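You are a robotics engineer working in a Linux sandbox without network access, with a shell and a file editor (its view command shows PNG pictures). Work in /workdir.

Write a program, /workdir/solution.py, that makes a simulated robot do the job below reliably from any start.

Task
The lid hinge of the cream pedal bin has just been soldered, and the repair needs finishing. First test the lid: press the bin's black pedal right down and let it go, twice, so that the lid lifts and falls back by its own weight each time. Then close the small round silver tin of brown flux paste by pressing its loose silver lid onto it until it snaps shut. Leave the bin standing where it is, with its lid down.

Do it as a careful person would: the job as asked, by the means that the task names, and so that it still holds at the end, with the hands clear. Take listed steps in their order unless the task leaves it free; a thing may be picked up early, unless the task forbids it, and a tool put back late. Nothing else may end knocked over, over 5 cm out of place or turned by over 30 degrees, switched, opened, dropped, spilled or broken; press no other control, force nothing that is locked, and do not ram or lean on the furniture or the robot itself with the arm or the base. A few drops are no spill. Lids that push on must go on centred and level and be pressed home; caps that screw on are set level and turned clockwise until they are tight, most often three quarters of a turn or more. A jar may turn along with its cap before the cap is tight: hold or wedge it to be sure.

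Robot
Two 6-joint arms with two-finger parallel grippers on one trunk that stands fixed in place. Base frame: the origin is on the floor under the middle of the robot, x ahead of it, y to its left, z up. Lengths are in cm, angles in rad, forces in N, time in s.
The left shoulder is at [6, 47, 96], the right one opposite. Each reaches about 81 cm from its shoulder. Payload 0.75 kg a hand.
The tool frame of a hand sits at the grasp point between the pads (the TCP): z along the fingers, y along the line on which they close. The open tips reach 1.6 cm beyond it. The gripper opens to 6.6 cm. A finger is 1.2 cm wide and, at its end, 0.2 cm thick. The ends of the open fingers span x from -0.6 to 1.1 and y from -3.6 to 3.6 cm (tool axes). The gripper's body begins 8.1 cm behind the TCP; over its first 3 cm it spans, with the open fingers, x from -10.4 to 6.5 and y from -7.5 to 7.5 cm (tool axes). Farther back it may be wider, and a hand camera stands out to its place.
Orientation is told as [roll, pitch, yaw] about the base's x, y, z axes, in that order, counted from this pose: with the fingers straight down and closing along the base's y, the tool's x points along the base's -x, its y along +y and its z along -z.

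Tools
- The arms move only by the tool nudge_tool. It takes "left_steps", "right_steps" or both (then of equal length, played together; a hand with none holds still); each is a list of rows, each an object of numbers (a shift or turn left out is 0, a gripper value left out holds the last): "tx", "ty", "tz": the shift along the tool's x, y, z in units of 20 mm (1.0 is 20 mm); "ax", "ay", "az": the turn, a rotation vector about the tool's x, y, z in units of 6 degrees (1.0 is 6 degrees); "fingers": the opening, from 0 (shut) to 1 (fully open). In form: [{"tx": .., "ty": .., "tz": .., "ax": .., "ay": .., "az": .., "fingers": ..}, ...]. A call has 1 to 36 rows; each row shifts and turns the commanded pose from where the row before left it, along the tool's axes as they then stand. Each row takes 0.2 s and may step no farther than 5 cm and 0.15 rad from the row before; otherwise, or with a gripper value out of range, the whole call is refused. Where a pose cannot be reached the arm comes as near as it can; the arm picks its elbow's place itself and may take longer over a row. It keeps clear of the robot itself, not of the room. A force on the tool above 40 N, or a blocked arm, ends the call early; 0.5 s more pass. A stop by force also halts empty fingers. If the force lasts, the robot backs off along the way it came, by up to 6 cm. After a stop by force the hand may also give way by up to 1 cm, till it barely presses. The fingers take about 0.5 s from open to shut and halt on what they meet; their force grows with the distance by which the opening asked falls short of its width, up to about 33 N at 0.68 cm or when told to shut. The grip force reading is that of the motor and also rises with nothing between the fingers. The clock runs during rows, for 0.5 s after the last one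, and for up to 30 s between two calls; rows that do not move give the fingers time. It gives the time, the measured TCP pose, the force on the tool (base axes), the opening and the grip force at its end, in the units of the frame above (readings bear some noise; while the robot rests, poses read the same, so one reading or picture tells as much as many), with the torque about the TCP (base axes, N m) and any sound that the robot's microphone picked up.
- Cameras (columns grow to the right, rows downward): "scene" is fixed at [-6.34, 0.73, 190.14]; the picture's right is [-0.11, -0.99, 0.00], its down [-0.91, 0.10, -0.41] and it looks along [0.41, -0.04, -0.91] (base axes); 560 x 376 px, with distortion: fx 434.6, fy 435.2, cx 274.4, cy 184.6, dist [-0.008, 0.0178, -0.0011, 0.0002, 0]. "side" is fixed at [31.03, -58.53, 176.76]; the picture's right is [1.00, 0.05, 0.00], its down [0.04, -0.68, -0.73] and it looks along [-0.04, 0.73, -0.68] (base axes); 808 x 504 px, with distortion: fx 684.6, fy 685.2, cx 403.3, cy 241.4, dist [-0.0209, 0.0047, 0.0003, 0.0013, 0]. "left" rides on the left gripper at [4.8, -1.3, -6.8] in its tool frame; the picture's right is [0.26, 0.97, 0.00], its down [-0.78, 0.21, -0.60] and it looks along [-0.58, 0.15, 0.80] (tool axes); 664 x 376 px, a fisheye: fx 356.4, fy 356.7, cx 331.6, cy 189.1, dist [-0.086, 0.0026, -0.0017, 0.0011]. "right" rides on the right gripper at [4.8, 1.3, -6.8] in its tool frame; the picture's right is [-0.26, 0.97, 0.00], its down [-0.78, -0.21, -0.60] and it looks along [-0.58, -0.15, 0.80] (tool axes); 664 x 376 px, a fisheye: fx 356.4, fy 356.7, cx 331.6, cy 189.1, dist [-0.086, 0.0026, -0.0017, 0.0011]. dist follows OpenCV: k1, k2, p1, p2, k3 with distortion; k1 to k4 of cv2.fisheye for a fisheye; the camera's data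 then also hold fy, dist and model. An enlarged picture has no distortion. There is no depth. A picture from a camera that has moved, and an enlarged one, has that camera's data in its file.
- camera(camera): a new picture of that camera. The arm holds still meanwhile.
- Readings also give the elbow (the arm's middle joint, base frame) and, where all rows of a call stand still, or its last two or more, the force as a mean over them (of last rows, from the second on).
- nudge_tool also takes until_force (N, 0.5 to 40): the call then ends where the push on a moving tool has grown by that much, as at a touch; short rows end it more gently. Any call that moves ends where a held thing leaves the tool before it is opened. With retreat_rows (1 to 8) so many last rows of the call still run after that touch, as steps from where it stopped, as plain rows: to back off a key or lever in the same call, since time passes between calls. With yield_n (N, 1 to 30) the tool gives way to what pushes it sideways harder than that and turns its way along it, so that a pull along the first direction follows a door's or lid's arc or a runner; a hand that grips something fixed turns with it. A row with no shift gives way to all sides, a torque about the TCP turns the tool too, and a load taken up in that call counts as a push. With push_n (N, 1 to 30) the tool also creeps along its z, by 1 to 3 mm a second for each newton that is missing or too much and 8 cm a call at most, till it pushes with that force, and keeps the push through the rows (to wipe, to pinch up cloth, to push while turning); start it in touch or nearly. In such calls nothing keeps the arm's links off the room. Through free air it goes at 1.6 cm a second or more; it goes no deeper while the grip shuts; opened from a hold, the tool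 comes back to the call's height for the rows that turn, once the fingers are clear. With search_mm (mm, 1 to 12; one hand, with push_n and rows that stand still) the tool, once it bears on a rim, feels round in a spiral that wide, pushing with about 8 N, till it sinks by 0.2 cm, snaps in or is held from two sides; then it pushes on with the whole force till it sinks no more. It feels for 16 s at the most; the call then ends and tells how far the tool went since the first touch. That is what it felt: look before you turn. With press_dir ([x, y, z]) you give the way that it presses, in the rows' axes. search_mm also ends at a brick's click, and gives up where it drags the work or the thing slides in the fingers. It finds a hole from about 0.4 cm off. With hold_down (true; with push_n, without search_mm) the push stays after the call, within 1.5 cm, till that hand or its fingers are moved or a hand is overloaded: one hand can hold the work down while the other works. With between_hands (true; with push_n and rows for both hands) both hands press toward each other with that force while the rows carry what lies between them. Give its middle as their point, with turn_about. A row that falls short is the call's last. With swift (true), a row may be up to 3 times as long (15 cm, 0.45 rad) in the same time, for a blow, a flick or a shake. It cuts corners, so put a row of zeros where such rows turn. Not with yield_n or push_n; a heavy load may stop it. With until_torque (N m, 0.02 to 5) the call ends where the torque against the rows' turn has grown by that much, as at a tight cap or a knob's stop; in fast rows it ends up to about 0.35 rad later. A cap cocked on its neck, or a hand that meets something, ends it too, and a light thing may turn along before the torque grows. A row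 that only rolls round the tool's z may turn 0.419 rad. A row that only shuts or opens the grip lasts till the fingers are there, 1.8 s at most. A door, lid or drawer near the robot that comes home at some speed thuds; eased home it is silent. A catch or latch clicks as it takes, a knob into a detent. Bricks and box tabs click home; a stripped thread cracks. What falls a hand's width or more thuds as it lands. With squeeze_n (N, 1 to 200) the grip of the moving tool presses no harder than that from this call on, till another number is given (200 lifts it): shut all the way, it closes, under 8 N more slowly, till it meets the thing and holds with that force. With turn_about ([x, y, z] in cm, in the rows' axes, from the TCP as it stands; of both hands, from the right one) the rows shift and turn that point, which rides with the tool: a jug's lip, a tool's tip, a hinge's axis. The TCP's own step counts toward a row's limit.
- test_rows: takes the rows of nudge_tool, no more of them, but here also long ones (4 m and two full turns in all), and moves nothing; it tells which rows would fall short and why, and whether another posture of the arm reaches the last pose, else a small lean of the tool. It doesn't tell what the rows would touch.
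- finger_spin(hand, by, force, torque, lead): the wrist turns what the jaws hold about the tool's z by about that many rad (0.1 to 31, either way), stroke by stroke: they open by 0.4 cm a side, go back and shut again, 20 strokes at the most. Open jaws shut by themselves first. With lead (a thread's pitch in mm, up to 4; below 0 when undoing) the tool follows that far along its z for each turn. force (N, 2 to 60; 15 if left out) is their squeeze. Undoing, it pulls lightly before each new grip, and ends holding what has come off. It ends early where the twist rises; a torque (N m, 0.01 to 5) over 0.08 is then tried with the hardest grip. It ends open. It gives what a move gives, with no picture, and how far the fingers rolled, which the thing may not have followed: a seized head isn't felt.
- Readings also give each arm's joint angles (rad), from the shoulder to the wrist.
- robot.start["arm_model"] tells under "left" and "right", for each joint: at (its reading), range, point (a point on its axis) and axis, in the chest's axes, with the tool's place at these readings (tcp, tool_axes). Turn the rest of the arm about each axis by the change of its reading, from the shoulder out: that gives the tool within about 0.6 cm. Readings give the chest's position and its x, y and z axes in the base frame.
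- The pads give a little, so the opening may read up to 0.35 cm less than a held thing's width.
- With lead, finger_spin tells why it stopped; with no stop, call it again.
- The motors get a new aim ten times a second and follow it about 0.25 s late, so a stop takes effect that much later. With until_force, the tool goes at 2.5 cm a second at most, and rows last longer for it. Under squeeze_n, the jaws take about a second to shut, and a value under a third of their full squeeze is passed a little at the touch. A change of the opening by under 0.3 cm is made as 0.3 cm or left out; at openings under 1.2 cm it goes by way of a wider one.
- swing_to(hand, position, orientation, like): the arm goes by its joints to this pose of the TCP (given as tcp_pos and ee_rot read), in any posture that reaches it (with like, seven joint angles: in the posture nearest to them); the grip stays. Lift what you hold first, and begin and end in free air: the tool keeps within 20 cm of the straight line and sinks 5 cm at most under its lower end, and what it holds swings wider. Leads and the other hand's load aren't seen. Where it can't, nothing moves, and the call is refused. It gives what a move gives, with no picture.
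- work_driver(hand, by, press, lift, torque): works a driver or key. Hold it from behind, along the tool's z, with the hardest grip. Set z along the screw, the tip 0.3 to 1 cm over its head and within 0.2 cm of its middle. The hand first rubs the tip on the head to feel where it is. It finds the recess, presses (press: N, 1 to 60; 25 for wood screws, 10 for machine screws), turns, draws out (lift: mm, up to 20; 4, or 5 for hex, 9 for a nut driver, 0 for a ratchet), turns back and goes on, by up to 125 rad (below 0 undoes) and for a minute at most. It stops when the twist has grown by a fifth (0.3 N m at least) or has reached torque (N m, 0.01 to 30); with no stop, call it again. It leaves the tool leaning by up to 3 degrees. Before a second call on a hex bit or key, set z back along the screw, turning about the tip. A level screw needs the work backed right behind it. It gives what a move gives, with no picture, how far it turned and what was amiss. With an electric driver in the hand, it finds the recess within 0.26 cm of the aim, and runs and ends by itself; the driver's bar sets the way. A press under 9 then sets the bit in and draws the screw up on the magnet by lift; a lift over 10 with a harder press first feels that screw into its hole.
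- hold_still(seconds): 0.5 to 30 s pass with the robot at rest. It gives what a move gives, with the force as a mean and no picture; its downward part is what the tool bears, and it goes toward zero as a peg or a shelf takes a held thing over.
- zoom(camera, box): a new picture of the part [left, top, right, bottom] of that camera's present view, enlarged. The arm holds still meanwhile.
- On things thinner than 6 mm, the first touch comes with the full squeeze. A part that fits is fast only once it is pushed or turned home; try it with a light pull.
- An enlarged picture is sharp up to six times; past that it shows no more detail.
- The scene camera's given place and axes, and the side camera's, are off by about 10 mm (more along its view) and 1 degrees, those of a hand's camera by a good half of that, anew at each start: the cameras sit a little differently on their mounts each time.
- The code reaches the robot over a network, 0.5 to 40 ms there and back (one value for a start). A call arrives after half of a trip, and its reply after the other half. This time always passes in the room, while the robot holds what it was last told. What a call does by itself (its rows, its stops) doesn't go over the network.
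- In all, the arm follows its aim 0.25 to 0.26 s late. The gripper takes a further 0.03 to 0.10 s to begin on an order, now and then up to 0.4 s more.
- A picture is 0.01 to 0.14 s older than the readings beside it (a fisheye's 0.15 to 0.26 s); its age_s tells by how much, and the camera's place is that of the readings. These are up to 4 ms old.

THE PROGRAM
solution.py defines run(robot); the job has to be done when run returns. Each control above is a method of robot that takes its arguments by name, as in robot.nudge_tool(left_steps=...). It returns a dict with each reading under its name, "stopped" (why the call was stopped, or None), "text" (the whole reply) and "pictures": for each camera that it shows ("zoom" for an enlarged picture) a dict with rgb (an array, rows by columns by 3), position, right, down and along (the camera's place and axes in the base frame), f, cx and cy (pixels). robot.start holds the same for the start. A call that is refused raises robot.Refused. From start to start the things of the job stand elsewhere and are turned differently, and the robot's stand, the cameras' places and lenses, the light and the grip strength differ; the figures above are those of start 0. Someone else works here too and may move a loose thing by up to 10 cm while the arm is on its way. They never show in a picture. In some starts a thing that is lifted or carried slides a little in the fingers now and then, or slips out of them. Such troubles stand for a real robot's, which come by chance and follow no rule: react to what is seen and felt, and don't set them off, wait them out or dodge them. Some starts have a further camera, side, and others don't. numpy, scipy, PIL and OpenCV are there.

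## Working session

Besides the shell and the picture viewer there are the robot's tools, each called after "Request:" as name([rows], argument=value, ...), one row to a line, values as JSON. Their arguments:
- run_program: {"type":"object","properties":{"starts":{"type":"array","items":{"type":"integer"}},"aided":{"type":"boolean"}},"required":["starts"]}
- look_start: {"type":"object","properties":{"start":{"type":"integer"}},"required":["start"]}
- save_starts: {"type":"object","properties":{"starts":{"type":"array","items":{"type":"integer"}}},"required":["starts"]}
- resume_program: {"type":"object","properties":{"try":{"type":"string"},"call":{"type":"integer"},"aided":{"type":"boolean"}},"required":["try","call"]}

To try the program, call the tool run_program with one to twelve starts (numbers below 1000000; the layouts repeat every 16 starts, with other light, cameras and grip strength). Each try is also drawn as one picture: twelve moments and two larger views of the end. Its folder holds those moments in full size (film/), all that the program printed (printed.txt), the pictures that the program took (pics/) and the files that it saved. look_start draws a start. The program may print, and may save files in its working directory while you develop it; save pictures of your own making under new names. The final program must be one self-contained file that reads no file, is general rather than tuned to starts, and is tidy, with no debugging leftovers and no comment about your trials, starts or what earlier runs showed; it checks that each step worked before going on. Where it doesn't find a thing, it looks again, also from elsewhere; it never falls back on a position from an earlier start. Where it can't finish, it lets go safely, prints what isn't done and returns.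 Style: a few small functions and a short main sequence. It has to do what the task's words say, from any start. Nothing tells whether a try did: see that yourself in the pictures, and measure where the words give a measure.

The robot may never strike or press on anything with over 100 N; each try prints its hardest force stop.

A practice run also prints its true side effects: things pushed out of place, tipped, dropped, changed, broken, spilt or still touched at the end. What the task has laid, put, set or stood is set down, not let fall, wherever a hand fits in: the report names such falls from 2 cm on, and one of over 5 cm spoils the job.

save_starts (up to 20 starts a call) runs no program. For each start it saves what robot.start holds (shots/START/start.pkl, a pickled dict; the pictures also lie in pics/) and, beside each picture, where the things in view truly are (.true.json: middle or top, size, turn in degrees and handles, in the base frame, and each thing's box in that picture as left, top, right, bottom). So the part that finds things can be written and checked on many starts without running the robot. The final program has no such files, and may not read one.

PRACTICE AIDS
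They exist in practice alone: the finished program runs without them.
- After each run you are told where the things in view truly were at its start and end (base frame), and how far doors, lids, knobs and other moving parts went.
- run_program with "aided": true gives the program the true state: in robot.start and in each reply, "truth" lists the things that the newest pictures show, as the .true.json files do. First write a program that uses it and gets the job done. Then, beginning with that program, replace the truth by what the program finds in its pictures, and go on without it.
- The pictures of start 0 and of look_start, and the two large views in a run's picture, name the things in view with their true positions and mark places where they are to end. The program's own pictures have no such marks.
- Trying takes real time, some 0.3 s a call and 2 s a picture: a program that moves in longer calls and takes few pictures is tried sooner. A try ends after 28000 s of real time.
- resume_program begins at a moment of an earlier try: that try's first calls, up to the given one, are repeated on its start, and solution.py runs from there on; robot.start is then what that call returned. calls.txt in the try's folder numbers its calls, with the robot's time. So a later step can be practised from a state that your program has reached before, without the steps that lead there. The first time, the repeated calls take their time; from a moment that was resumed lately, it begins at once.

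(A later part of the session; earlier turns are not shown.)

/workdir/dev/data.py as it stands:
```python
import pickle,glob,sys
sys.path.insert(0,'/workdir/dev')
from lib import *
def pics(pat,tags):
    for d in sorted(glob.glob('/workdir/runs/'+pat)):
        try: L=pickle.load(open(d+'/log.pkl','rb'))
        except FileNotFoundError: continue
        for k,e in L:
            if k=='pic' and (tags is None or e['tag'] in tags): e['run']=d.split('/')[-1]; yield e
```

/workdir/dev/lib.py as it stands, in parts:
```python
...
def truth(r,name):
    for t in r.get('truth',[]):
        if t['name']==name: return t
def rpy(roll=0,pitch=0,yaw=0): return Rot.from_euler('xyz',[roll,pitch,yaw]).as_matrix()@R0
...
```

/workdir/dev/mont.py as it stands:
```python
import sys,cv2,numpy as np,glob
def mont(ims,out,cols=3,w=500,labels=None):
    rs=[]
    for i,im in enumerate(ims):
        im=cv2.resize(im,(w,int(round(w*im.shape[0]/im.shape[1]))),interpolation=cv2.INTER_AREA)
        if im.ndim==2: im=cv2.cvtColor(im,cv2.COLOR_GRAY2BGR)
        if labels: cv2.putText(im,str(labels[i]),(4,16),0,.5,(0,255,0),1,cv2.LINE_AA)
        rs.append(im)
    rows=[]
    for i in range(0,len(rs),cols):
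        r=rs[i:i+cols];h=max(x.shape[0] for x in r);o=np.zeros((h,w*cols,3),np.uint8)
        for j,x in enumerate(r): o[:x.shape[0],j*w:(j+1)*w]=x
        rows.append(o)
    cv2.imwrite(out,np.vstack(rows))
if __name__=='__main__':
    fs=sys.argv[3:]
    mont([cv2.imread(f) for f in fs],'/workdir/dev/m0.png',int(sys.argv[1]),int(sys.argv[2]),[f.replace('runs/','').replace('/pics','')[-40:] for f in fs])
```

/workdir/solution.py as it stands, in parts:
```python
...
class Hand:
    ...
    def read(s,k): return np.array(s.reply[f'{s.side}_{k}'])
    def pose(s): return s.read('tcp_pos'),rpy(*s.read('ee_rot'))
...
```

```bash
cd /workdir && cat > dev/see.py <<'E'
"""Test the pedal bin's lid twice, then press the loose lid onto the flux tin.

The fixed cameras tell roughly where things are. Near a thing, the hand camera measures it
against the fingertips by its known outline, so that the arm's own errors drop out.
Lengths are in cm, angles in rad, forces in N.
"""
from collections import namedtuple

import cv2
import numpy as np
from scipy.ndimage import gaussian_filter1d
from scipy.spatial.transform import Rotation

Pose = namedtuple("Pose", "at axes")  # a thing's pose is that of the middle of its top

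BENCH = 90.1
HEIGHT = {"lid": 0.7, "tin": 1.5, "pedal": 4.4}
RADIUS = {"lid": 2.12, "tin": 1.85, "bin": 12.5}
PEDAL_HALF = np.array([2.3, 4.0])
PEDAL_TO_BIN = 15.0
WORK_MIDDLE, WORK_HALF = np.array([42.0, 0.0, BENCH]), (26, 60)
UP = np.array([0.0, 0.0, 1.0])
FINGERS_DOWN = np.diag([-1.0, 1.0, -1.0])
TIP = np.array([0.3, 0.0, 1.6])  # the point between the fingertips, in tool axes


class Trouble(Exception):
    """A step did not work."""


# ---------------------------------------------------------------- geometry

def unit(v):
    return v / (np.linalg.norm(v, axis=-1, keepdims=True) + 1e-9)


def flat(v):
    return np.asarray(v) * [1.0, 1.0, 0.0]


def apart(a, b):
    return np.linalg.norm(flat(a - b), axis=-1)


def turn(vector):
    return Rotation.from_rotvec(vector).as_matrix()


def project(picture, points):
    """Pixels of points given in the base frame."""
    x, y, z = ((points - picture["position"]) @ picture[axis] for axis in ("right", "down", "along"))
    k, off_axis = picture.get("dist", np.zeros(5)), np.hypot(x, y) + 1e-9
    if picture.get("model") == "fisheye":
        r = np.arctan2(off_axis, z)
        r = r * np.polyval([k[3], k[2], k[1], k[0], 1], r * r)
    else:
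        r = off_axis / np.maximum(z, 0.1)
        r = r * np.polyval([k[1], k[0], 1], r * r)
    return np.stack([x, y], -1) * (picture["f"] * r / off_axis)[..., None] + [picture["cx"], picture["cy"]]


def pixels_per_cm(picture, point):
    return picture["f"] / np.linalg.norm(point - picture["position"])


def sample(image, pixels, border=cv2.BORDER_REPLICATE):
    return cv2.remap(image, pixels.astype(np.float32), None, cv2.INTER_LINEAR, borderMode=border)


def in_sight(picture, pixels):
    """Which pixels lie in the picture and are not hidden by the hand or what it holds."""
    clear = picture.get("clear", np.ones(picture["rgb"].shape[:2], np.float32))
    return sample(clear, pixels, cv2.BORDER_CONSTANT) > 0.9


def outline(kind, pose, eye):
    """Points along a thing's edge as seen from eye, anticlockwise from above."""
    angle = np.linspace(0, 2 * np.pi, 90, endpoint=False)
    ring = np.c_[np.cos(angle), np.sin(angle), 0 * angle]
    if kind != "pedal":
        return pose.at + RADIUS[kind] * ring @ pose.axes.T
    rounding, half = 0.9, np.r_[PEDAL_HALF, 1]
    box = ring / np.abs(ring / half).max(1, keepdims=True)
    core = np.clip(box, rounding - half, half - rounding)
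    out = unit(box - core)
    drop = 0.5 + 0.42 * np.tanh(5 * out @ pose.axes.T @ unit(eye - pose.at))
    return pose.at + (core + rounding * out - drop[:, None] * UP) @ pose.axes.T


def finger_edges(gap, length):
    """The two fingers' edges as the hand camera sees them, from TIP in tool axes."""
    back, across = np.linspace(0.15, length, 10)[:, None], np.linspace(0.35, -0.35, 12)[:, None]
    edge = np.vstack([[0.5, 0.12, 0] + back[::-1] * [0.18, 0.51, -1], across * [1, 0, 0],
                      [-0.5, 0, 0] + back * [-0.19, 0, -1]]) + [0, gap / 2, 0]
    return np.array([edge, edge[::-1] * [1, -1, 1]])


# ---------------------------------------------------------------- seeing

GRID = 6  # pixels per cm in a view from above


def wood_colour(picture):
    rgb = picture["rgb"][::4, ::4].reshape(-1, 3) + 1.0
    warmth = rgb[:, 0] - rgb[:, 2]
    return np.median(rgb[warmth >= np.percentile(warmth, 60)], axis=0).astype(np.float32)


def greyness(picture):
    """Near zero on wood, lit or shaded, and high on bare metal and the bin."""
    relative = picture["rgb"] / wood_colour(picture)
    return relative[..., 2] - relative[..., 0]


def darkness(picture):
    return -np.log(picture["rgb"][..., 0] / wood_colour(picture)[0] + 0.2)


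def mean_over(image, weights):
    return cv2.filter2D(image, -1, (weights / np.abs(weights).sum()).astype(np.float32))


def round_score(kind, rgb, grey):
    """How well the edges round each spot of a view from above form the lid's or tin's circle."""
    tone = cv2.GaussianBlur(np.log(rgb + np.float32(20)), (0, 0), 0.7)
    slope = np.gradient(tone, axis=0) + 1j * np.gradient(tone, axis=1)
    way = (slope ** 2).sum(2) / ((np.abs(slope) ** 2).sum(2) + 0.003)
    x, y = np.mgrid[-3 * GRID:3 * GRID + 1, -3 * GRID:3 * GRID + 1] / GRID
    r, twice = np.hypot(x, y) / RADIUS[kind], 2 * np.arctan2(y, x)
    band = np.abs(r - 1) < 0.15
    circle = mean_over(way.real, band * np.cos(twice)) + mean_over(way.imag, band * np.sin(twice))
    metal = np.clip(mean_over(grey, r < 0.7) / 0.2 - 0.75, 0, 1)
    return circle * (metal if kind == "lid" else 1 - metal)


def pedal_score(yaw, dark, grey):
    """How well each spot matches a dark slab with wood before it and the bin behind it."""
    x, y = np.mgrid[-7 * GRID:7 * GRID + 1, -7 * GRID:7 * GRID + 1] / GRID
    out = (x * np.cos(yaw) + y * np.sin(yaw)) / PEDAL_HALF[0]
    along = (y * np.cos(yaw) - x * np.sin(yaw)) / PEDAL_HALF[1]
    front, back = ((np.abs(out - s) < 0.4) & (np.abs(along) < 0.9) for s in (1.6, -1.6))
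    ends = [(np.abs(along - s) < 0.2) & (np.abs(out) < 0.9) for s in (1.3, -1.3)]
    slab = mean_over(dark, (np.abs(out) < 0.9) & (np.abs(along) < 0.9))
    around = np.array([mean_over(dark, side) for side in (front, back, *ends)])
    return (2 * slab - around.max(0) - around.mean(0)) * (mean_over(grey, back * 1.0 - front) > 0.03)


def candidates(picture, kind, middle, half):
    """The likeliest poses of a thing on a patch of the bench, best first."""
    x, y = np.mgrid[-half[0]:half[0]:1 / GRID, -half[1]:half[1]:1 / GRID]
    spots = np.stack([middle[0] + x, middle[1] + y, 0 * x + BENCH + HEIGHT[kind]], -1)
    pixels, blur = project(picture, spots), 0.35 * pixels_per_cm(picture, middle) / GRID
    rgb, grey, dark = (sample(cv2.GaussianBlur(image, (0, 0), blur), pixels)
                       for image in (picture["rgb"], greyness(picture), darkness(picture)))
    yaws = np.radians(np.arange(90, 271, 15)) if kind == "pedal" else [0.0]
    score = np.array([pedal_score(yaw, dark, grey) if kind == "pedal" else round_score(kind, rgb, grey)
                      for yaw in yaws]) * in_sight(picture, pixels)
    for _ in range(3):
        best, i, j = np.unravel_index(score.argmax(), score.shape)
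        if score[best, i, j] < 0.2:
            return
        candidates.score = score[best, i, j]  #DEV
        yield Pose(spots[i, j], turn(yaws[best] * UP))
        score[:, apart(spots, spots[i, j]) < 3] = 0


def fit_edges(picture, image, shape, spread, reach, ridge=False):
    """Fit shape(x), a curve in space, to where image falls off outward (or has a ridge).

    spread tells how far x may stray from zero, reach (cm) how far off the curve may begin.
    Gives x and the share of the curve in sight that then lies on a clear edge.
    """
    x, image = np.zeros(len(spread)), cv2.GaussianBlur(image, (0, 0), 0.8)
    scale = pixels_per_cm(picture, shape(x).reshape(-1, 3).mean(0))
    close = max(1.5, 0.05 * reach * scale)
    for width in np.geomspace(reach * scale, 2 * close, 8):
        curve = project(picture, shape(x))
        normal = unit(np.gradient(curve, axis=-2)).reshape(-1, 2) @ [[0, 1], [-1, 0]] * -1
        curve = curve.reshape(-1, 2)
        steps = np.arange(-width - 6, width + 6, 0.5)
        strips = sample(image, curve[:, None] + steps[:, None] * normal[:, None])
        edge = -gaussian_filter1d(strips, 3, axis=1, order=1 + ridge, truncate=6)[:, 12:-12]
        shift, seen = steps[12:-12][edge.argmax(1)], in_sight(picture, curve[None])[0]
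        if seen.mean() < 0.25:
            return x, 0.0
        strength = seen * np.clip(edge.max(1) / max(np.median(edge.max(1)[seen]), 1e-3), 0, 1)
        slopes = np.array([((project(picture, shape(x + d / 100)).reshape(-1, 2) - curve) * normal).sum(1) * 100
                           for d in np.diag(spread)]).T
        miss = shift
        for _ in range(6):
            weighted = slopes.T * strength / (width ** 2 + (4 * miss) ** 2) * 4
            step = np.linalg.solve(weighted @ slopes + np.eye(len(x)), weighted @ shift - x / spread)
            miss = shift - slopes @ step
        x = x + step * spread
    return x, np.mean(((np.abs(miss) < close) & (strength > 0.2))[seen])


def measure(picture, kind, guess, lean=0.1, rise=2.0):
    """A thing's pose from its outline near a guess, or None if that outline is not there."""
    def moved(x):
        return Pose(guess.at + x[:3], turn(x[3:]) @ guess.axes)

    image, reach = (darkness(picture), 2.0) if kind == "pedal" else (greyness(picture), 1.0)
    x, share = fit_edges(picture, image, lambda x: outline(kind, moved(x), picture["position"]),
                         np.array([2, 2, rise, lean, lean, 0.3]), reach, ridge=kind == "tin")
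    measure.last = moved(x), share  #DEV
    return moved(x) if share > 0.7 else None
E
cat > dev/t3.py <<'E'
import sys,time; sys.path.insert(0,'dev')
import glob,pickle,json,numpy as np,see
np.set_printoptions(precision=2,suppress=True,linewidth=200)
N={'lid':'flux tin lid','tin':'flux tin','pedal':'pedal'}
S={}
t0=time.time()
for p in sorted(glob.glob('shots/*/start.pkl')):
    d=pickle.load(open(p,'rb')); th={}
    for f in glob.glob(p[:-9]+'pics/*.true.json'):
        for t in json.load(open(f))['things']: th[t['name']]=t
    for cam in('scene','side'):
        if cam not in d['pictures']: continue
        for k in N:
            c=[(see.apart(q.at,np.array(th[N[k]]['centre'])),see.candidates.score) for q in see.candidates(d['pictures'][cam],k,see.WORK_MIDDLE,see.WORK_HALF)]
            rank=next((i for i,x in enumerate(c) if x[0]<(6 if cam=='scene' else 8)),9)
            S.setdefault((cam,k),[]).append((p.split('/')[1],rank,c[rank] if rank<9 else (np.nan,np.nan),max([x[1] for i,x in enumerate(c) if i!=rank]+[0])))
for k,v in S.items():
    print(k,len(v),'not first:',[(a,b) for a,b,_,_ in v if b],'err',np.nanpercentile([x[2][0] for x in v],[50,90,100]),'score',np.nanpercentile([x[2][1] for x in v],[0,10,50]),'false',np.percentile([x[3] for x in v],[50,90,100]))
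print(time.time()-t0)
E
python3 dev/t3.py
```

```text
('scene', 'lid') 39 not first: [('37', 1)] err [1.41 2.74 4.68] score [0.62 1.12 1.22] false [0.53 0.66 0.84]
('scene', 'tin') 39 not first: [('15', 9), ('20', 9), ('32', 9), ('38', 9), ('4', 1)] err [1.24 2.46 2.97] score [0.75 0.85 0.99] false [0.67 0.79 0.89]
('scene', 'pedal') 39 not first: [('0', 1), ('11', 2), ('12', 9), ('13', 9), ('15', 9), ('16', 2), ('17', 9), ('19', 9), ('2', 9), ('20', 9), ('21', 9), ('22', 9), ('24', 9), ('25', 9), ('26', 2), ('29', 9), ('3', 2), ('30', 2), ('31', 9), ('32', 9), ('35', 1), ('36', 9), ('37', 9), ('38', 1), ('39', 9), ('4', 2), ('5', 9), ('6', 9), ('7', 9), ('8', 1), ('9', 9)] err [1.51 3.41 4.46] score [0.66 0.75 0.89] false [1.02 1.43 1.57]
('side', 'lid') 39 not first: [('14', 2), ('17', 1), ('30', 1), ('5', 1)] err [1.12 2.17 4.45] score [0.48 0.7  1.11] false [0.47 0.76 1.04]
('side', 'tin') 39 not first: [('20', 9), ('30', 9)] err [1.02 1.87 3.11] score [0.8  1.08 1.15] false [0.65 0.76 0.8 ]
('side', 'pedal') 39 not first: [('0', 1), ('1', 9), ('11', 9), ('13', 9), ('14', 9), ('15', 9), ('16', 1), ('17', 9), ('2', 9), ('20', 2), ('23', 1), ('24', 9), ('28', 2), ('29', 1), ('3', 9), ('30', 1), ('34', 9), ('35', 2), ('36', 1), ('38', 9), ('5', 9), ('7', 9), ('8', 1)] err [1.95 6.49 7.64] score [0.64 0.76 1.12] false [1.02 1.33 1.59]
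101.93347573280334
```

```bash
cd /workdir && cat > dev/t4.py <<'E'
import sys,time; sys.path.insert(0,'dev')
import glob,pickle,json,numpy as np,see,cv2
from mont import mont
ims=[];L=sys.argv[1:]
for a in L:
    s,cam=a.split(':')
    d=pickle.load(open(f'shots/{s}/start.pkl','rb'));p=d['pictures'][cam];im=p['rgb'][...,::-1].copy()
    for k,col in(('lid',(255,0,0)),('tin',(0,255,0)),('pedal',(0,0,255))):
        for i,q in enumerate(see.candidates(p,k,see.WORK_MIDDLE,see.WORK_HALF)):
            cv2.polylines(im,[np.int32(see.project(p,see.outline(k,q,p['position'])))],True,col,2 if i==0 else 1)
    ims.append(im);print(a,see.wood_colour(p))
mont(ims,'dev/m0.png',3,500,L)
E
python3 dev/t4.py 15:scene 20:scene 32:scene 38:scene 4:scene 2:scene
```

```text
15:scene [212. 152.  86.]
20:scene [194. 152.  93.]
32:scene [188. 137.  81.]
38:scene [204. 163. 106.]
4:scene [177. 136.  81.]
2:scene [169. 144.  96.]
```

View /workdir/dev/m0.png

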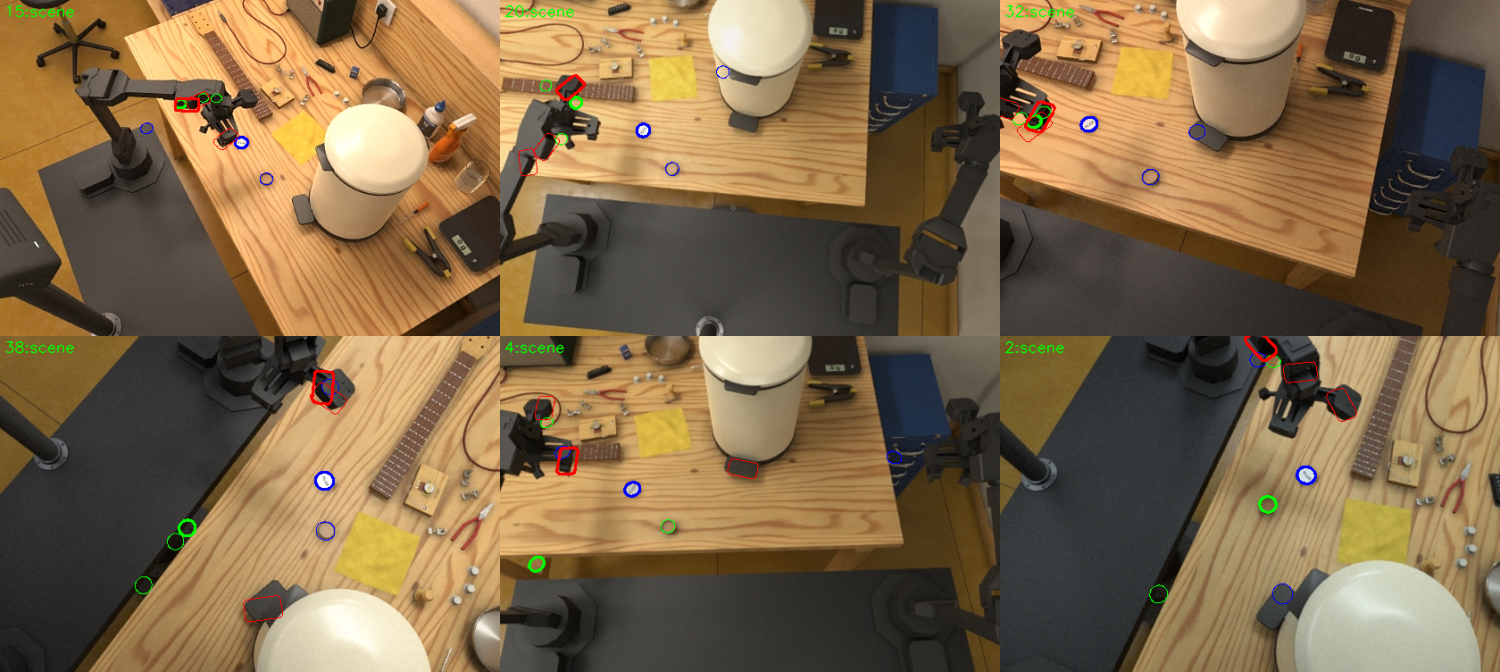

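```bash
cd /workdir && cat > dev/t5.py <<'E'
import sys,time; sys.path.insert(0,'dev')
import glob,pickle,json,numpy as np,see
np.set_printoptions(precision=2,suppress=True,linewidth=200)
S={}
rng=np.random.default_rng(0); D=rng.uniform(-1,1,(1,300,3))*[1,1,0]
for p in sorted(glob.glob('shots/*/start.pkl')):
    d=pickle.load(open(p,'rb')); th={}
    for f in glob.glob(p[:-9]+'pics/*.true.json'):
        for t in json.load(open(f))['things']: th[t['name']]=t
    for cam in('scene','side'):
        pic=d['pictures'][cam]; w=see.wood_colour(pic)
        q=[q for q in see.candidates(pic,'lid',np.array(th['flux tin lid']['centre']),(8,8))]
        if not q: continue
        off=see.flat(q[0].at-th['flux tin lid']['centre']); pe=np.array(th['pedal']['handles'][0]); n=see.unit(see.flat(pe-th['pedal']['pivot']))
        for k,c,r in(('lid',q[0].at,1),('tin',off+th['flux tin']['centre']+[0,0,.8],.9),('pedal',off+pe,1.3),('bin',off+pe-n*9,4),('front',off+pe+n*4.5,1)):
            m=np.median(see.sample(pic['rgb'],see.project(pic,c+D*r))[0],0)+1.
            S.setdefault(k,[]).append([m[2]/m[0],m[2]/m[0]/(w[2]/w[0]),m[0]/w[0]])
        S.setdefault('wood',[]).append([w[2]/w[0],w[1]/w[0],w[0]])
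for k,v in S.items(): print(k,*np.percentile(v,[0,3,10,50,90,97,100],axis=0).T)
E
python3 dev/t5.py
```

```text
lid [0.59 0.87 0.91 1.   1.08 1.17 1.34] [1.27 1.77 1.86 1.97 2.11 2.44 2.72] [0.44 0.62 0.8  1.06 1.22 1.43 1.55]
tin [0.15 0.18 0.22 0.42 0.59 0.66 0.77] [0.28 0.38 0.45 0.82 1.19 1.35 1.65] [0.55 0.68 0.74 0.88 1.01 1.12 1.25]
pedal [0.69 0.76 0.78 0.89 1.03 1.07 1.24] [1.34 1.55 1.66 1.75 1.94 2.34 2.56] [0.26 0.27 0.28 0.35 0.5  0.59 0.99]
bin [0.59 0.62 0.66 0.75 0.83 0.87 0.97] [1.26 1.29 1.33 1.47 1.62 1.75 1.82] [0.75 0.78 0.8  0.97 1.13 1.26 1.34]
front [0.4  0.44 0.47 0.56 0.64 0.8  1.06] [0.81 0.86 0.97 1.09 1.35 1.72 1.9 ] [0.24 0.28 0.53 0.96 1.19 1.39 1.44]
wood [0.36 0.4  0.45 0.51 0.56 0.6  0.73] [0.72 0.73 0.76 0.79 0.83 0.88 0.95] [133.   140.24 152.4  181.   204.3  215.45 242.  ]
```

```bash
cd /workdir && python3 - <<'E'
s=open('dev/see.py').read()
a=s.index('def wood_colour'); b=s.index('def fit_edges')
new='''def against_wood(picture):
    """The picture's colours as multiples of the bench's, which takes out light and colour cast."""
    rgb = picture["rgb"][::4, ::4].reshape(-1, 3) + 1.0
    warmth = rgb[:, 0] - rgb[:, 2]
    wood = np.median(rgb[warmth >= np.percentile(warmth, 60)], axis=0)
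    wood[2] = np.clip(wood[2], 0.42 * wood[0], 0.7 * wood[0])
    return (picture["rgb"] / wood).astype(np.float32)


def greyness(colour):
    return colour[..., 2] - colour[..., 0]


def paleness(colour):
    return (colour[..., 2] + 0.01) / (colour[..., 0] + 0.01)


def darkness(colour):
    return -np.log(colour[..., 0] + 0.2)


def mean_over(image, weights):
    return cv2.filter2D(image, -1, (weights / np.abs(weights).sum()).astype(np.float32))


def patch(half):
    return np.mgrid[-half * GRID:half * GRID + 1, -half * GRID:half * GRID + 1] / GRID


def round_score(kind, colour):
    """How well each spot of a view from above matches the pale lid or the brown-filled tin."""
    tone = cv2.GaussianBlur(np.log(colour + 0.15), (0, 0), 0.7)
    slope = np.gradient(tone, axis=0) + 1j * np.gradient(tone, axis=1)
    way = (slope ** 2).sum(2) / ((np.abs(slope) ** 2).sum(2) + 0.003)
    x, y = patch(3)
    r, twice = np.hypot(x, y) / RADIUS[kind], 2 * np.arctan2(y, x)
    band, inside = np.abs(r - 1) < 0.15, mean_over(colour, r < 0.7)
    circle = mean_over(way.real, band * np.cos(twice)) + mean_over(way.imag, band * np.sin(twice))
    metal = np.clip((paleness(inside) - 1.35) / 0.45, 0, 1)
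    return circle * (metal if kind == "lid" else 1 - metal) * np.clip(inside.max(2) / 0.25 - 0.6, 0, 1)


def pedal_score(yaw, colour):
    """How well each spot matches a dark slab facing that way with the cream bin behind it."""
    x, y = patch(15)
    out, along = x * np.cos(yaw) + y * np.sin(yaw), y * np.cos(yaw) - x * np.sin(yaw)
    dark, cream = darkness(colour), np.float32((paleness(colour) > 1.22) & (colour[..., 0] > 0.55))
    slab, *around = (mean_over(dark, (np.abs(out - a) < c) & (np.abs(along - b) < d)) for a, b, c, d in
                     [(0, 0, 2, 3.6), (3.7, 0, 1, 3.6), (-3.7, 0, 1, 3.6), (0, 5.2, 2, 0.8), (0, -5.2, 2, 0.8)])
    bin_behind = mean_over(cream, (np.hypot(out + PEDAL_TO_BIN, along) < 11) & (out > -13))
    return (2 * slab - np.max(around, 0) - np.mean(around, 0)) * bin_behind


def candidates(picture, kind, middle, half):
    """The likeliest poses of a thing on a patch of the bench, best first."""
    x, y = np.mgrid[-half[0]:half[0]:1 / GRID, -half[1]:half[1]:1 / GRID]
    spots = np.stack([middle[0] + x, middle[1] + y, 0 * x + BENCH + HEIGHT[kind]], -1)
    pixels, blur = project(picture, spots), 0.35 * pixels_per_cm(picture, middle) / GRID
    colour = sample(cv2.GaussianBlur(against_wood(picture), (0, 0), blur), pixels)
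    yaws = np.radians(np.arange(90, 271, 15)) if kind == "pedal" else [0.0]
    score = np.array([pedal_score(yaw, colour) if kind == "pedal" else round_score(kind, colour)
                      for yaw in yaws]) * in_sight(picture, pixels)
    for _ in range(3):
        best, i, j = np.unravel_index(score.argmax(), score.shape)
        if score[best, i, j] < 0.2:
            return
        candidates.score = score[best, i, j]  #DEV
        yield Pose(spots[i, j], turn(yaws[best] * UP))
        score[:, apart(spots, spots[i, j]) < 4] = 0


'''
s=s[:a]+new+s[b:]
s=s.replace('''    image, reach = (darkness(picture), 2.0) if kind == "pedal" else (greyness(picture), 1.0)''','''    colour = against_wood(picture)
    image, reach = (darkness(colour), 2.0) if kind == "pedal" else (greyness(colour), 1.0)''')
open('dev/see.py','w').write(s)
E
cat > dev/t6.py <<'E'
import sys; sys.path.insert(0,'dev')
from data import pics,truth,rpy; from mont import mont
from see import *
N={'lid':'flux tin lid','tin':'flux tin','pedal':'pedal'}
def hand(e):
    R=rpy(*e['state'][e['cam']+'_ee_rot']); return Pose(np.array(e['state'][e['cam']+'_tcp_pos'])+R@TIP,R)
def mount(e):
    h=hand(e);pic=e['pic'];edges=finger_edges(6.6,1.5);out=[]
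    for st in(0,-1,1):
        st=np.array([st,0,0])
        x,q=fit_edges(pic,darkness(against_wood(pic)),lambda x:h.at+(edges@turn(x[3:]).T-st-x[:3])@h.axes.T,np.array([1,1,1,.01,.01,.01]),1.)
        out.append((q,st+x[:3]))
    return max(out,key=lambda o:o[0])
ims=[];lab=[]
for s in(1,2,3,5,6,9,11,14):
    E=list(pics(f'006_start{s}',['pedal','flux tin','flux tin lid']))
    print(s,'mount',*[np.r_[mount(E[i])] for i in(0,1,4,8,11)])
    for e in E:
        kind={v:k for k,v in N.items()}[e['tag']]; h=hand(e)
        pic=dict(e['pic']); pic['position']=pic['position']+h.axes@mount(E[0] if kind=='pedal' else E[4])[1]
        t=truth(e['state'],e['tag']); T=np.r_[t['centre'][:2],BENCH+HEIGHT[kind]]
        m=None;i=-1
        for i,g in enumerate(candidates(pic,kind,T,(18,18) if kind=='pedal' else (12,12))):
            m=measure(pic,kind,g)
            if m or i==0: last=measure.last
            if m: break
        e['out']=f"{i if m else 'X'} {last[1]:.2f} {last[0].at-T}{np.degrees(last[0].axes[:2,2]).round(1)}"+(f"{np.degrees(np.arctan2(last[0].axes[1,0],last[0].axes[0,0])):.0f}" if kind=='pedal' else '')
        if not m or last[1]<.8:
            im=pic['rgb'][...,::-1].copy();cv2.polylines(im,[np.int32(project(pic,outline(kind,last[0],pic['position'])))],True,(0,255,0));ims.append(im[:376]);lab.append((s,kind,round(last[1],2)))
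    for k in range(3): print('  ',E[4*k]['tag'][-3:],' | '.join(' '.join(e['out'].split()) for e in E[4*k:4*k+4]))
mont(ims[:12],'dev/m0.png',3,500,lab)
E
python3 dev/t3.py & python3 dev/t6.py; wait
```

```text
1 mount [ 0.48 -0.62  1.53 -1.85] [ 0.42 -1.4   1.25  1.16] [ 0.5  -2.56 -0.08 -0.  ] [ 0.3  -1.45  0.05  0.38] [ 0.6  -0.97  0.17 -0.81]
   dal 2 0.72 [ 0.92 0.02 -2.1 ][13.9 -1.8]161 | X 0.60 [ 8.12 12.22 -0.67][ 4.8 -4.9]108 | X 0.58 [3.59 8.35 0.54][ -2.4 -11.4]109 | X 0.34 [ 7.19 -8.79 -1.33][1.3 1.3]-71
   tin 0 1.00 [2.01 0.25 0.3 ][ 2.3 -0.3] | 0 1.00 [2.41 0.4 0.28][1.9 0.8] | 0 1.00 [2.62 0.26 0.39][1.7 1.6] | 0 1.00 [2.64 0.29 0.38][1.6 2.3]
   lid X 0.34 [ 1.76 -0.69 2.56][-2.3 -0.6] | X 0.38 [ 1.82 -0.32 2.19][ 1.7 -0.3] | X 0.31 [ 2.6 -0.94 1.94][4.2 2.9] | X 0.46 [ 2.7 -0.26 1.55][0.5 4.6]
2 mount [ 0.39 -0.73  1.1  -1.58] [ 0.44 -1.44  1.02  0.36] [ 0.3  -0.82  0.48  1.02] [0.31 1.76 0.38 1.17] [ 0.59 -1.28 -0.9  -1.47]
   dal 1 0.71 [ 1.39 0.35 -0.88][14.8 -3.5]165 | X 0.66 [6.92 9.57 0.12][ -2.8 -10.9]113 | X 0.49 [ 5.59 9.09 -0.21][-7.2 -2.3]111 | 2 0.81 [ 6.56 9.22 -0.33][9.3 2.7]108
   tin 0 1.00 [ 0.26 0.12 -1.16][ 2.8 -0.3] | 0 0.82 [ 1.34 -0.85 -1.12][2.4 0.1] | 0 1.00 [ 0.73 0.36 -1.05][1.8 0.9] | 0 1.00 [ 0.75 0.39 -1.1 ][1.3 1.7]
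   lid X 0.36 [-0.53 -0.71 1.76][-0.7 -2.4] | X 0.34 [-0.12 -0.33 0.99][ 2.5 -4. ] | X 0.39 [ 0.48 -0.14 0.88][ 5.2 -1.9] | X 0.46 [ 0.57 -0.05 0.44][-2.1 2.7]
3 mount [ 0.41  1.32  1.15 -1.07] [ 0.38  0.61 -0.59  0.92] [ 0.39 -1.83  0.05 -0.13] [ 0.31 -0.66 -0.48  0.4 ] [ 0.51 -1.31 -0.2  -1.23]
   dal 1 0.72 [-1.29 -0.97 -0.17][12.4 -1.5]164 | 0 0.71 [-1.66 -1.14 -0.93][9.8 1.3]163 | X 0.43 [ 0.25 8.2 -1.62][5. 0.2]92 | X 0.70 [1.17 8.21 0.5 ][ 0. -2.4]112
   tin 0 1.00 [ 2.2 -0. -0.43][-0.4 -1. ] | 0 1.00 [ 2.15 0.07 -0.58][-1.2 -0.3] | 0 1.00 [ 2.09 0.18 -0.72][-1.4 0.1] | 0 1.00 [ 2.12 0.22 -0.76][-1.9 0.7]
   lid X 0.29 [2.67 0.33 0.92][1.1 0.5] | X 0.31 [1.63 0.09 1.53][ 0.4 -1.5] | X 0.36 [ 1.95 -0.73 1.76][7.5 1.4] | X 0.44 [ 2.43 0.36 -0.36][-7.9 2.8]
5 mount [ 0.41 -0.74  1.25 -1.3 ] [0.42 0.22 0.97 1.09] [ 0.36 -0.99 -1.32  1.57] [ 0.38 -1.2  -1.43  1.  ] [ 0.55 -1.3   0.09 -1.94]
   dal X 0.68 [ 4.22 0.42 -3.11][ 9.1 -1.9]163 | 2 0.74 [ 2.45 0.29 -1.17][ 5.1 -0.3]162 | X 0.49 [5.7 9.48 0.39][-7.4 -1.4]112 | X 0.52 [ 8.01 10.75 0.37][-4.1 -0.5]112
   tin 0 1.00 [-0.16 -2.48 -0.96][2.9 2. ] | 0 1.00 [ 0.14 -2.13 -0.99][1.8 2.9] | 0 1.00 [ 0.35 -2.13 -0.94][1.5 3.3] | 0 1.00 [ 0.37 -2.1 -0.97][0.5 3.8]
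   lid X 0.26 [-0.78 -3.99 -0.72][3. 1.8] | X 0.37 [-0.18 -2.32 0.81][ 1.9 -1.4] | X 0.41 [ 0.91 -2.91 -0.08][-4.9 -1.4] | X 0.44 [ 0.85 -2.87 0.21][-0.6 1.5]
6 mount [ 0.48  1.42 -0.82 -1.43] [ 0.39  1.01 -0.12  1.43] [ 0.33 -1.84  0.1   0.77] [ 0.39 -2.14  0.02  1.9 ] [ 0.58 -0.54  0.12  2.16]
   dal 0 0.72 [ 0.95 0.98 -1.27][10.5 -1.5]163 | 0 0.73 [-0.96 0.42 -1.03][ 9.4 -0.1]162 | X 0.41 [ 3.56 -17.1 -0.23][-2.1 -0.6]167 | X 0.61 [-1.57 1.3 -0.41][10.1 -1.6]159
   tin 0 1.00 [ 1.61 1.15 -0.35][ 0.8 -2.8] | 0 1.00 [ 1.58 0.77 -0.48][-0.1 -2.8] | 0 1.00 [ 1.54 0.57 -0.61][-0.4 -2.2] | 0 1.00 [ 1.57 0.59 -0.61][-0.7 -1.9]
   lid X 0.34 [0.75 0.42 2.46][-0.3 -2.4] | X 0.36 [1.24 0.52 0.79][-3.7 -0.2] | X 0.32 [ 1.75 -0.32 0.66][1. 0.1] | X 0.42 [1.49 0.24 0.82][-2.5 2.9]
9 mount [ 0.34 -0.82 -0.96  0.92] [ 0.42 -0.45  1.12  1.27] [ 0.45  0.3  -1.19 -0.31] [ 0.33 -0.06 -0.92  0.33] [ 0.49 -0.58 -0.13 -0.26]
   dal 0 0.73 [ 2.31 -1.79 -1.33][14.5 -3.9]164 | 1 0.84 [ 2.05 -1.72 -1.09][12.2 -2. ]162 | X 0.40 [ 3.8 7.74 -1.93][ 0. -4.6]96 | X 0.42 [10.62 8.59 0.16][-6.7 -9.1]105
   tin 0 1.00 [-1.97 -3.06 1.03][2.7 3.9] | 0 1.00 [-1.65 -2.51 0.89][1.2 4.3] | 0 1.00 [-1.38 -2.55 1.04][0.9 5.8] | 0 1.00 [-1.36 -2.52 0.99][-0.1 5.9]
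   lid X 0.38 [-1.96 -3.1 3.53][-1. -3.3] | X 0.36 [-1.84 -2.76 2.7 ][-1. -1.2] | X 0.34 [-0.84 -4.05 0.83][-4.1 2. ] | X 0.44 [-0.03 -3.61 -3.42][-0.8 2.2]
11 mount [ 0.41 -1.11  0.21  0.23] [ 0.44 -1.22  0.25  0.5 ] [ 0.52 -0.61 -1.22 -0.91] [ 0.47 -0.29 -0.52  0.72] [ 0.5  -1.24 -0.28  1.12]
   dal X 0.51 [ 12.82 -17.74 -1.12][0.4 2.5]-124 | 1 0.72 [ 2.89 -0.58 -1.4 ][14. -5.5]161 | X 0.44 [11.13 9.59 2.28][-7.9 5.4]77 | X 0.54 [10.86 9.11 -0.81][-2.2 1.7]108
   tin 0 1.00 [-1.36 -0.71 1.2 ][ 5.2 -1.4] | 0 1.00 [-0.66 -0.73 1.26][ 5.1 -1.2] | 0 0.90 [-0.39 -0.72 1.85][ 5.3 -1.2] | X 0.56 [ 8.31 -0.23 0.2 ][ 1.3 -5.4]
   lid X 0.34 [-2.13 -2.21 -0.12][-0.4 1.3] | X 0.38 [-1.59 -1.59 2.95][ 3.4 -3. ] | X 0.33 [ 0.22 -1.89 -2.45][2. 0.6] | X 0.43 [ 0.14 -1.54 -2.51][-1.3 4.4]
14 mount [ 0.36 -1.13 -0.39  0.97] [ 0.48 -0.36 -1.05 -0.76] [ 0.39 -0.62 -0.82 -1.76] [ 0.28 -0.43 -0.09  0.15] [ 0.53 -0.56 -0.63 -3.01]
   dal X 0.46 [-0.01 -3.58 1.08][2.2 2.9]160 | X 0.46 [ 0.09 -2.69 1.45][6.1 6. ]156 | X 0.50 [ 0.64 -2.46 1.06][0.6 6.8]156 | X 0.52 [6.47 5.4 0.95][-12. 0.8]98
   tin 0 1.00 [ 0.66 -1.97 1.22][0.9 0.8] | 0 1.00 [ 0.84 -1.54 0.97][-0.1 2.1] | 0 1.00 [ 0.93 -1.28 0.9 ][-0.7 2.9] | 0 1.00 [ 0.95 -1.25 0.86][-1.3 4. ]
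   lid X 0.33 [ 1.4 -2.79 1.3 ][ 0.1 -0.7] | X 0.47 [-0.56 -1.66 4.15][-4.2 2.3] | X 0.28 [ 0.29 -2.53 0.78][2.6 0.1] | X 0.41 [ 3.58 -1.57 -5.15][0.6 8.3]
('scene', 'lid') 39 not first: [('37', 1)] err [1.41 2.74 4.68] score [0.62 1.13 1.22] false [0.59 0.7  0.74]
('scene', 'tin') 39 not first: [] err [1.31 2.53 3.97] score [0.74 0.92 1.05] false [0.64 0.79 0.9 ]
('scene', 'pedal') 39 not first: [('13', 1), ('15', 2), ('16', 1), ('17', 2), ('21', 9), ('24', 1), ('25', 2), ('30', 1), ('31', 2), ('36', 2), ('5', 2), ('6', 1), ('7', 1), ('9', 1)] err [2.   3.91 4.77] score [0.49 0.54 0.71] false [0.65 0.91 1.17]
('side', 'lid') 39 not first: [('14', 2), ('5', 1)] err [1.07 1.89 3.53] score [0.48 0.71 1.08] false [0.55 0.66 0.9 ]
('side', 'tin') 39 not first: [] err [1.02 1.8  3.11] score [0.6  1.1  1.16] false [0.59 0.72 0.78]
('side', 'pedal') 39 not first: [('0', 1), ('1', 1), ('11', 1), ('13', 9), ('14', 9), ('15', 9), ('16', 1), ('17', 9), ('20', 2), ('29', 1), ('34', 1), ('35', 1), ('36', 2), ('38', 2), ('5', 9), ('7', 1)] err [2.15 7.19 7.96] score [0.44 0.58 0.92] false [0.85 1.13 1.5 ]
125.16485905647278
```

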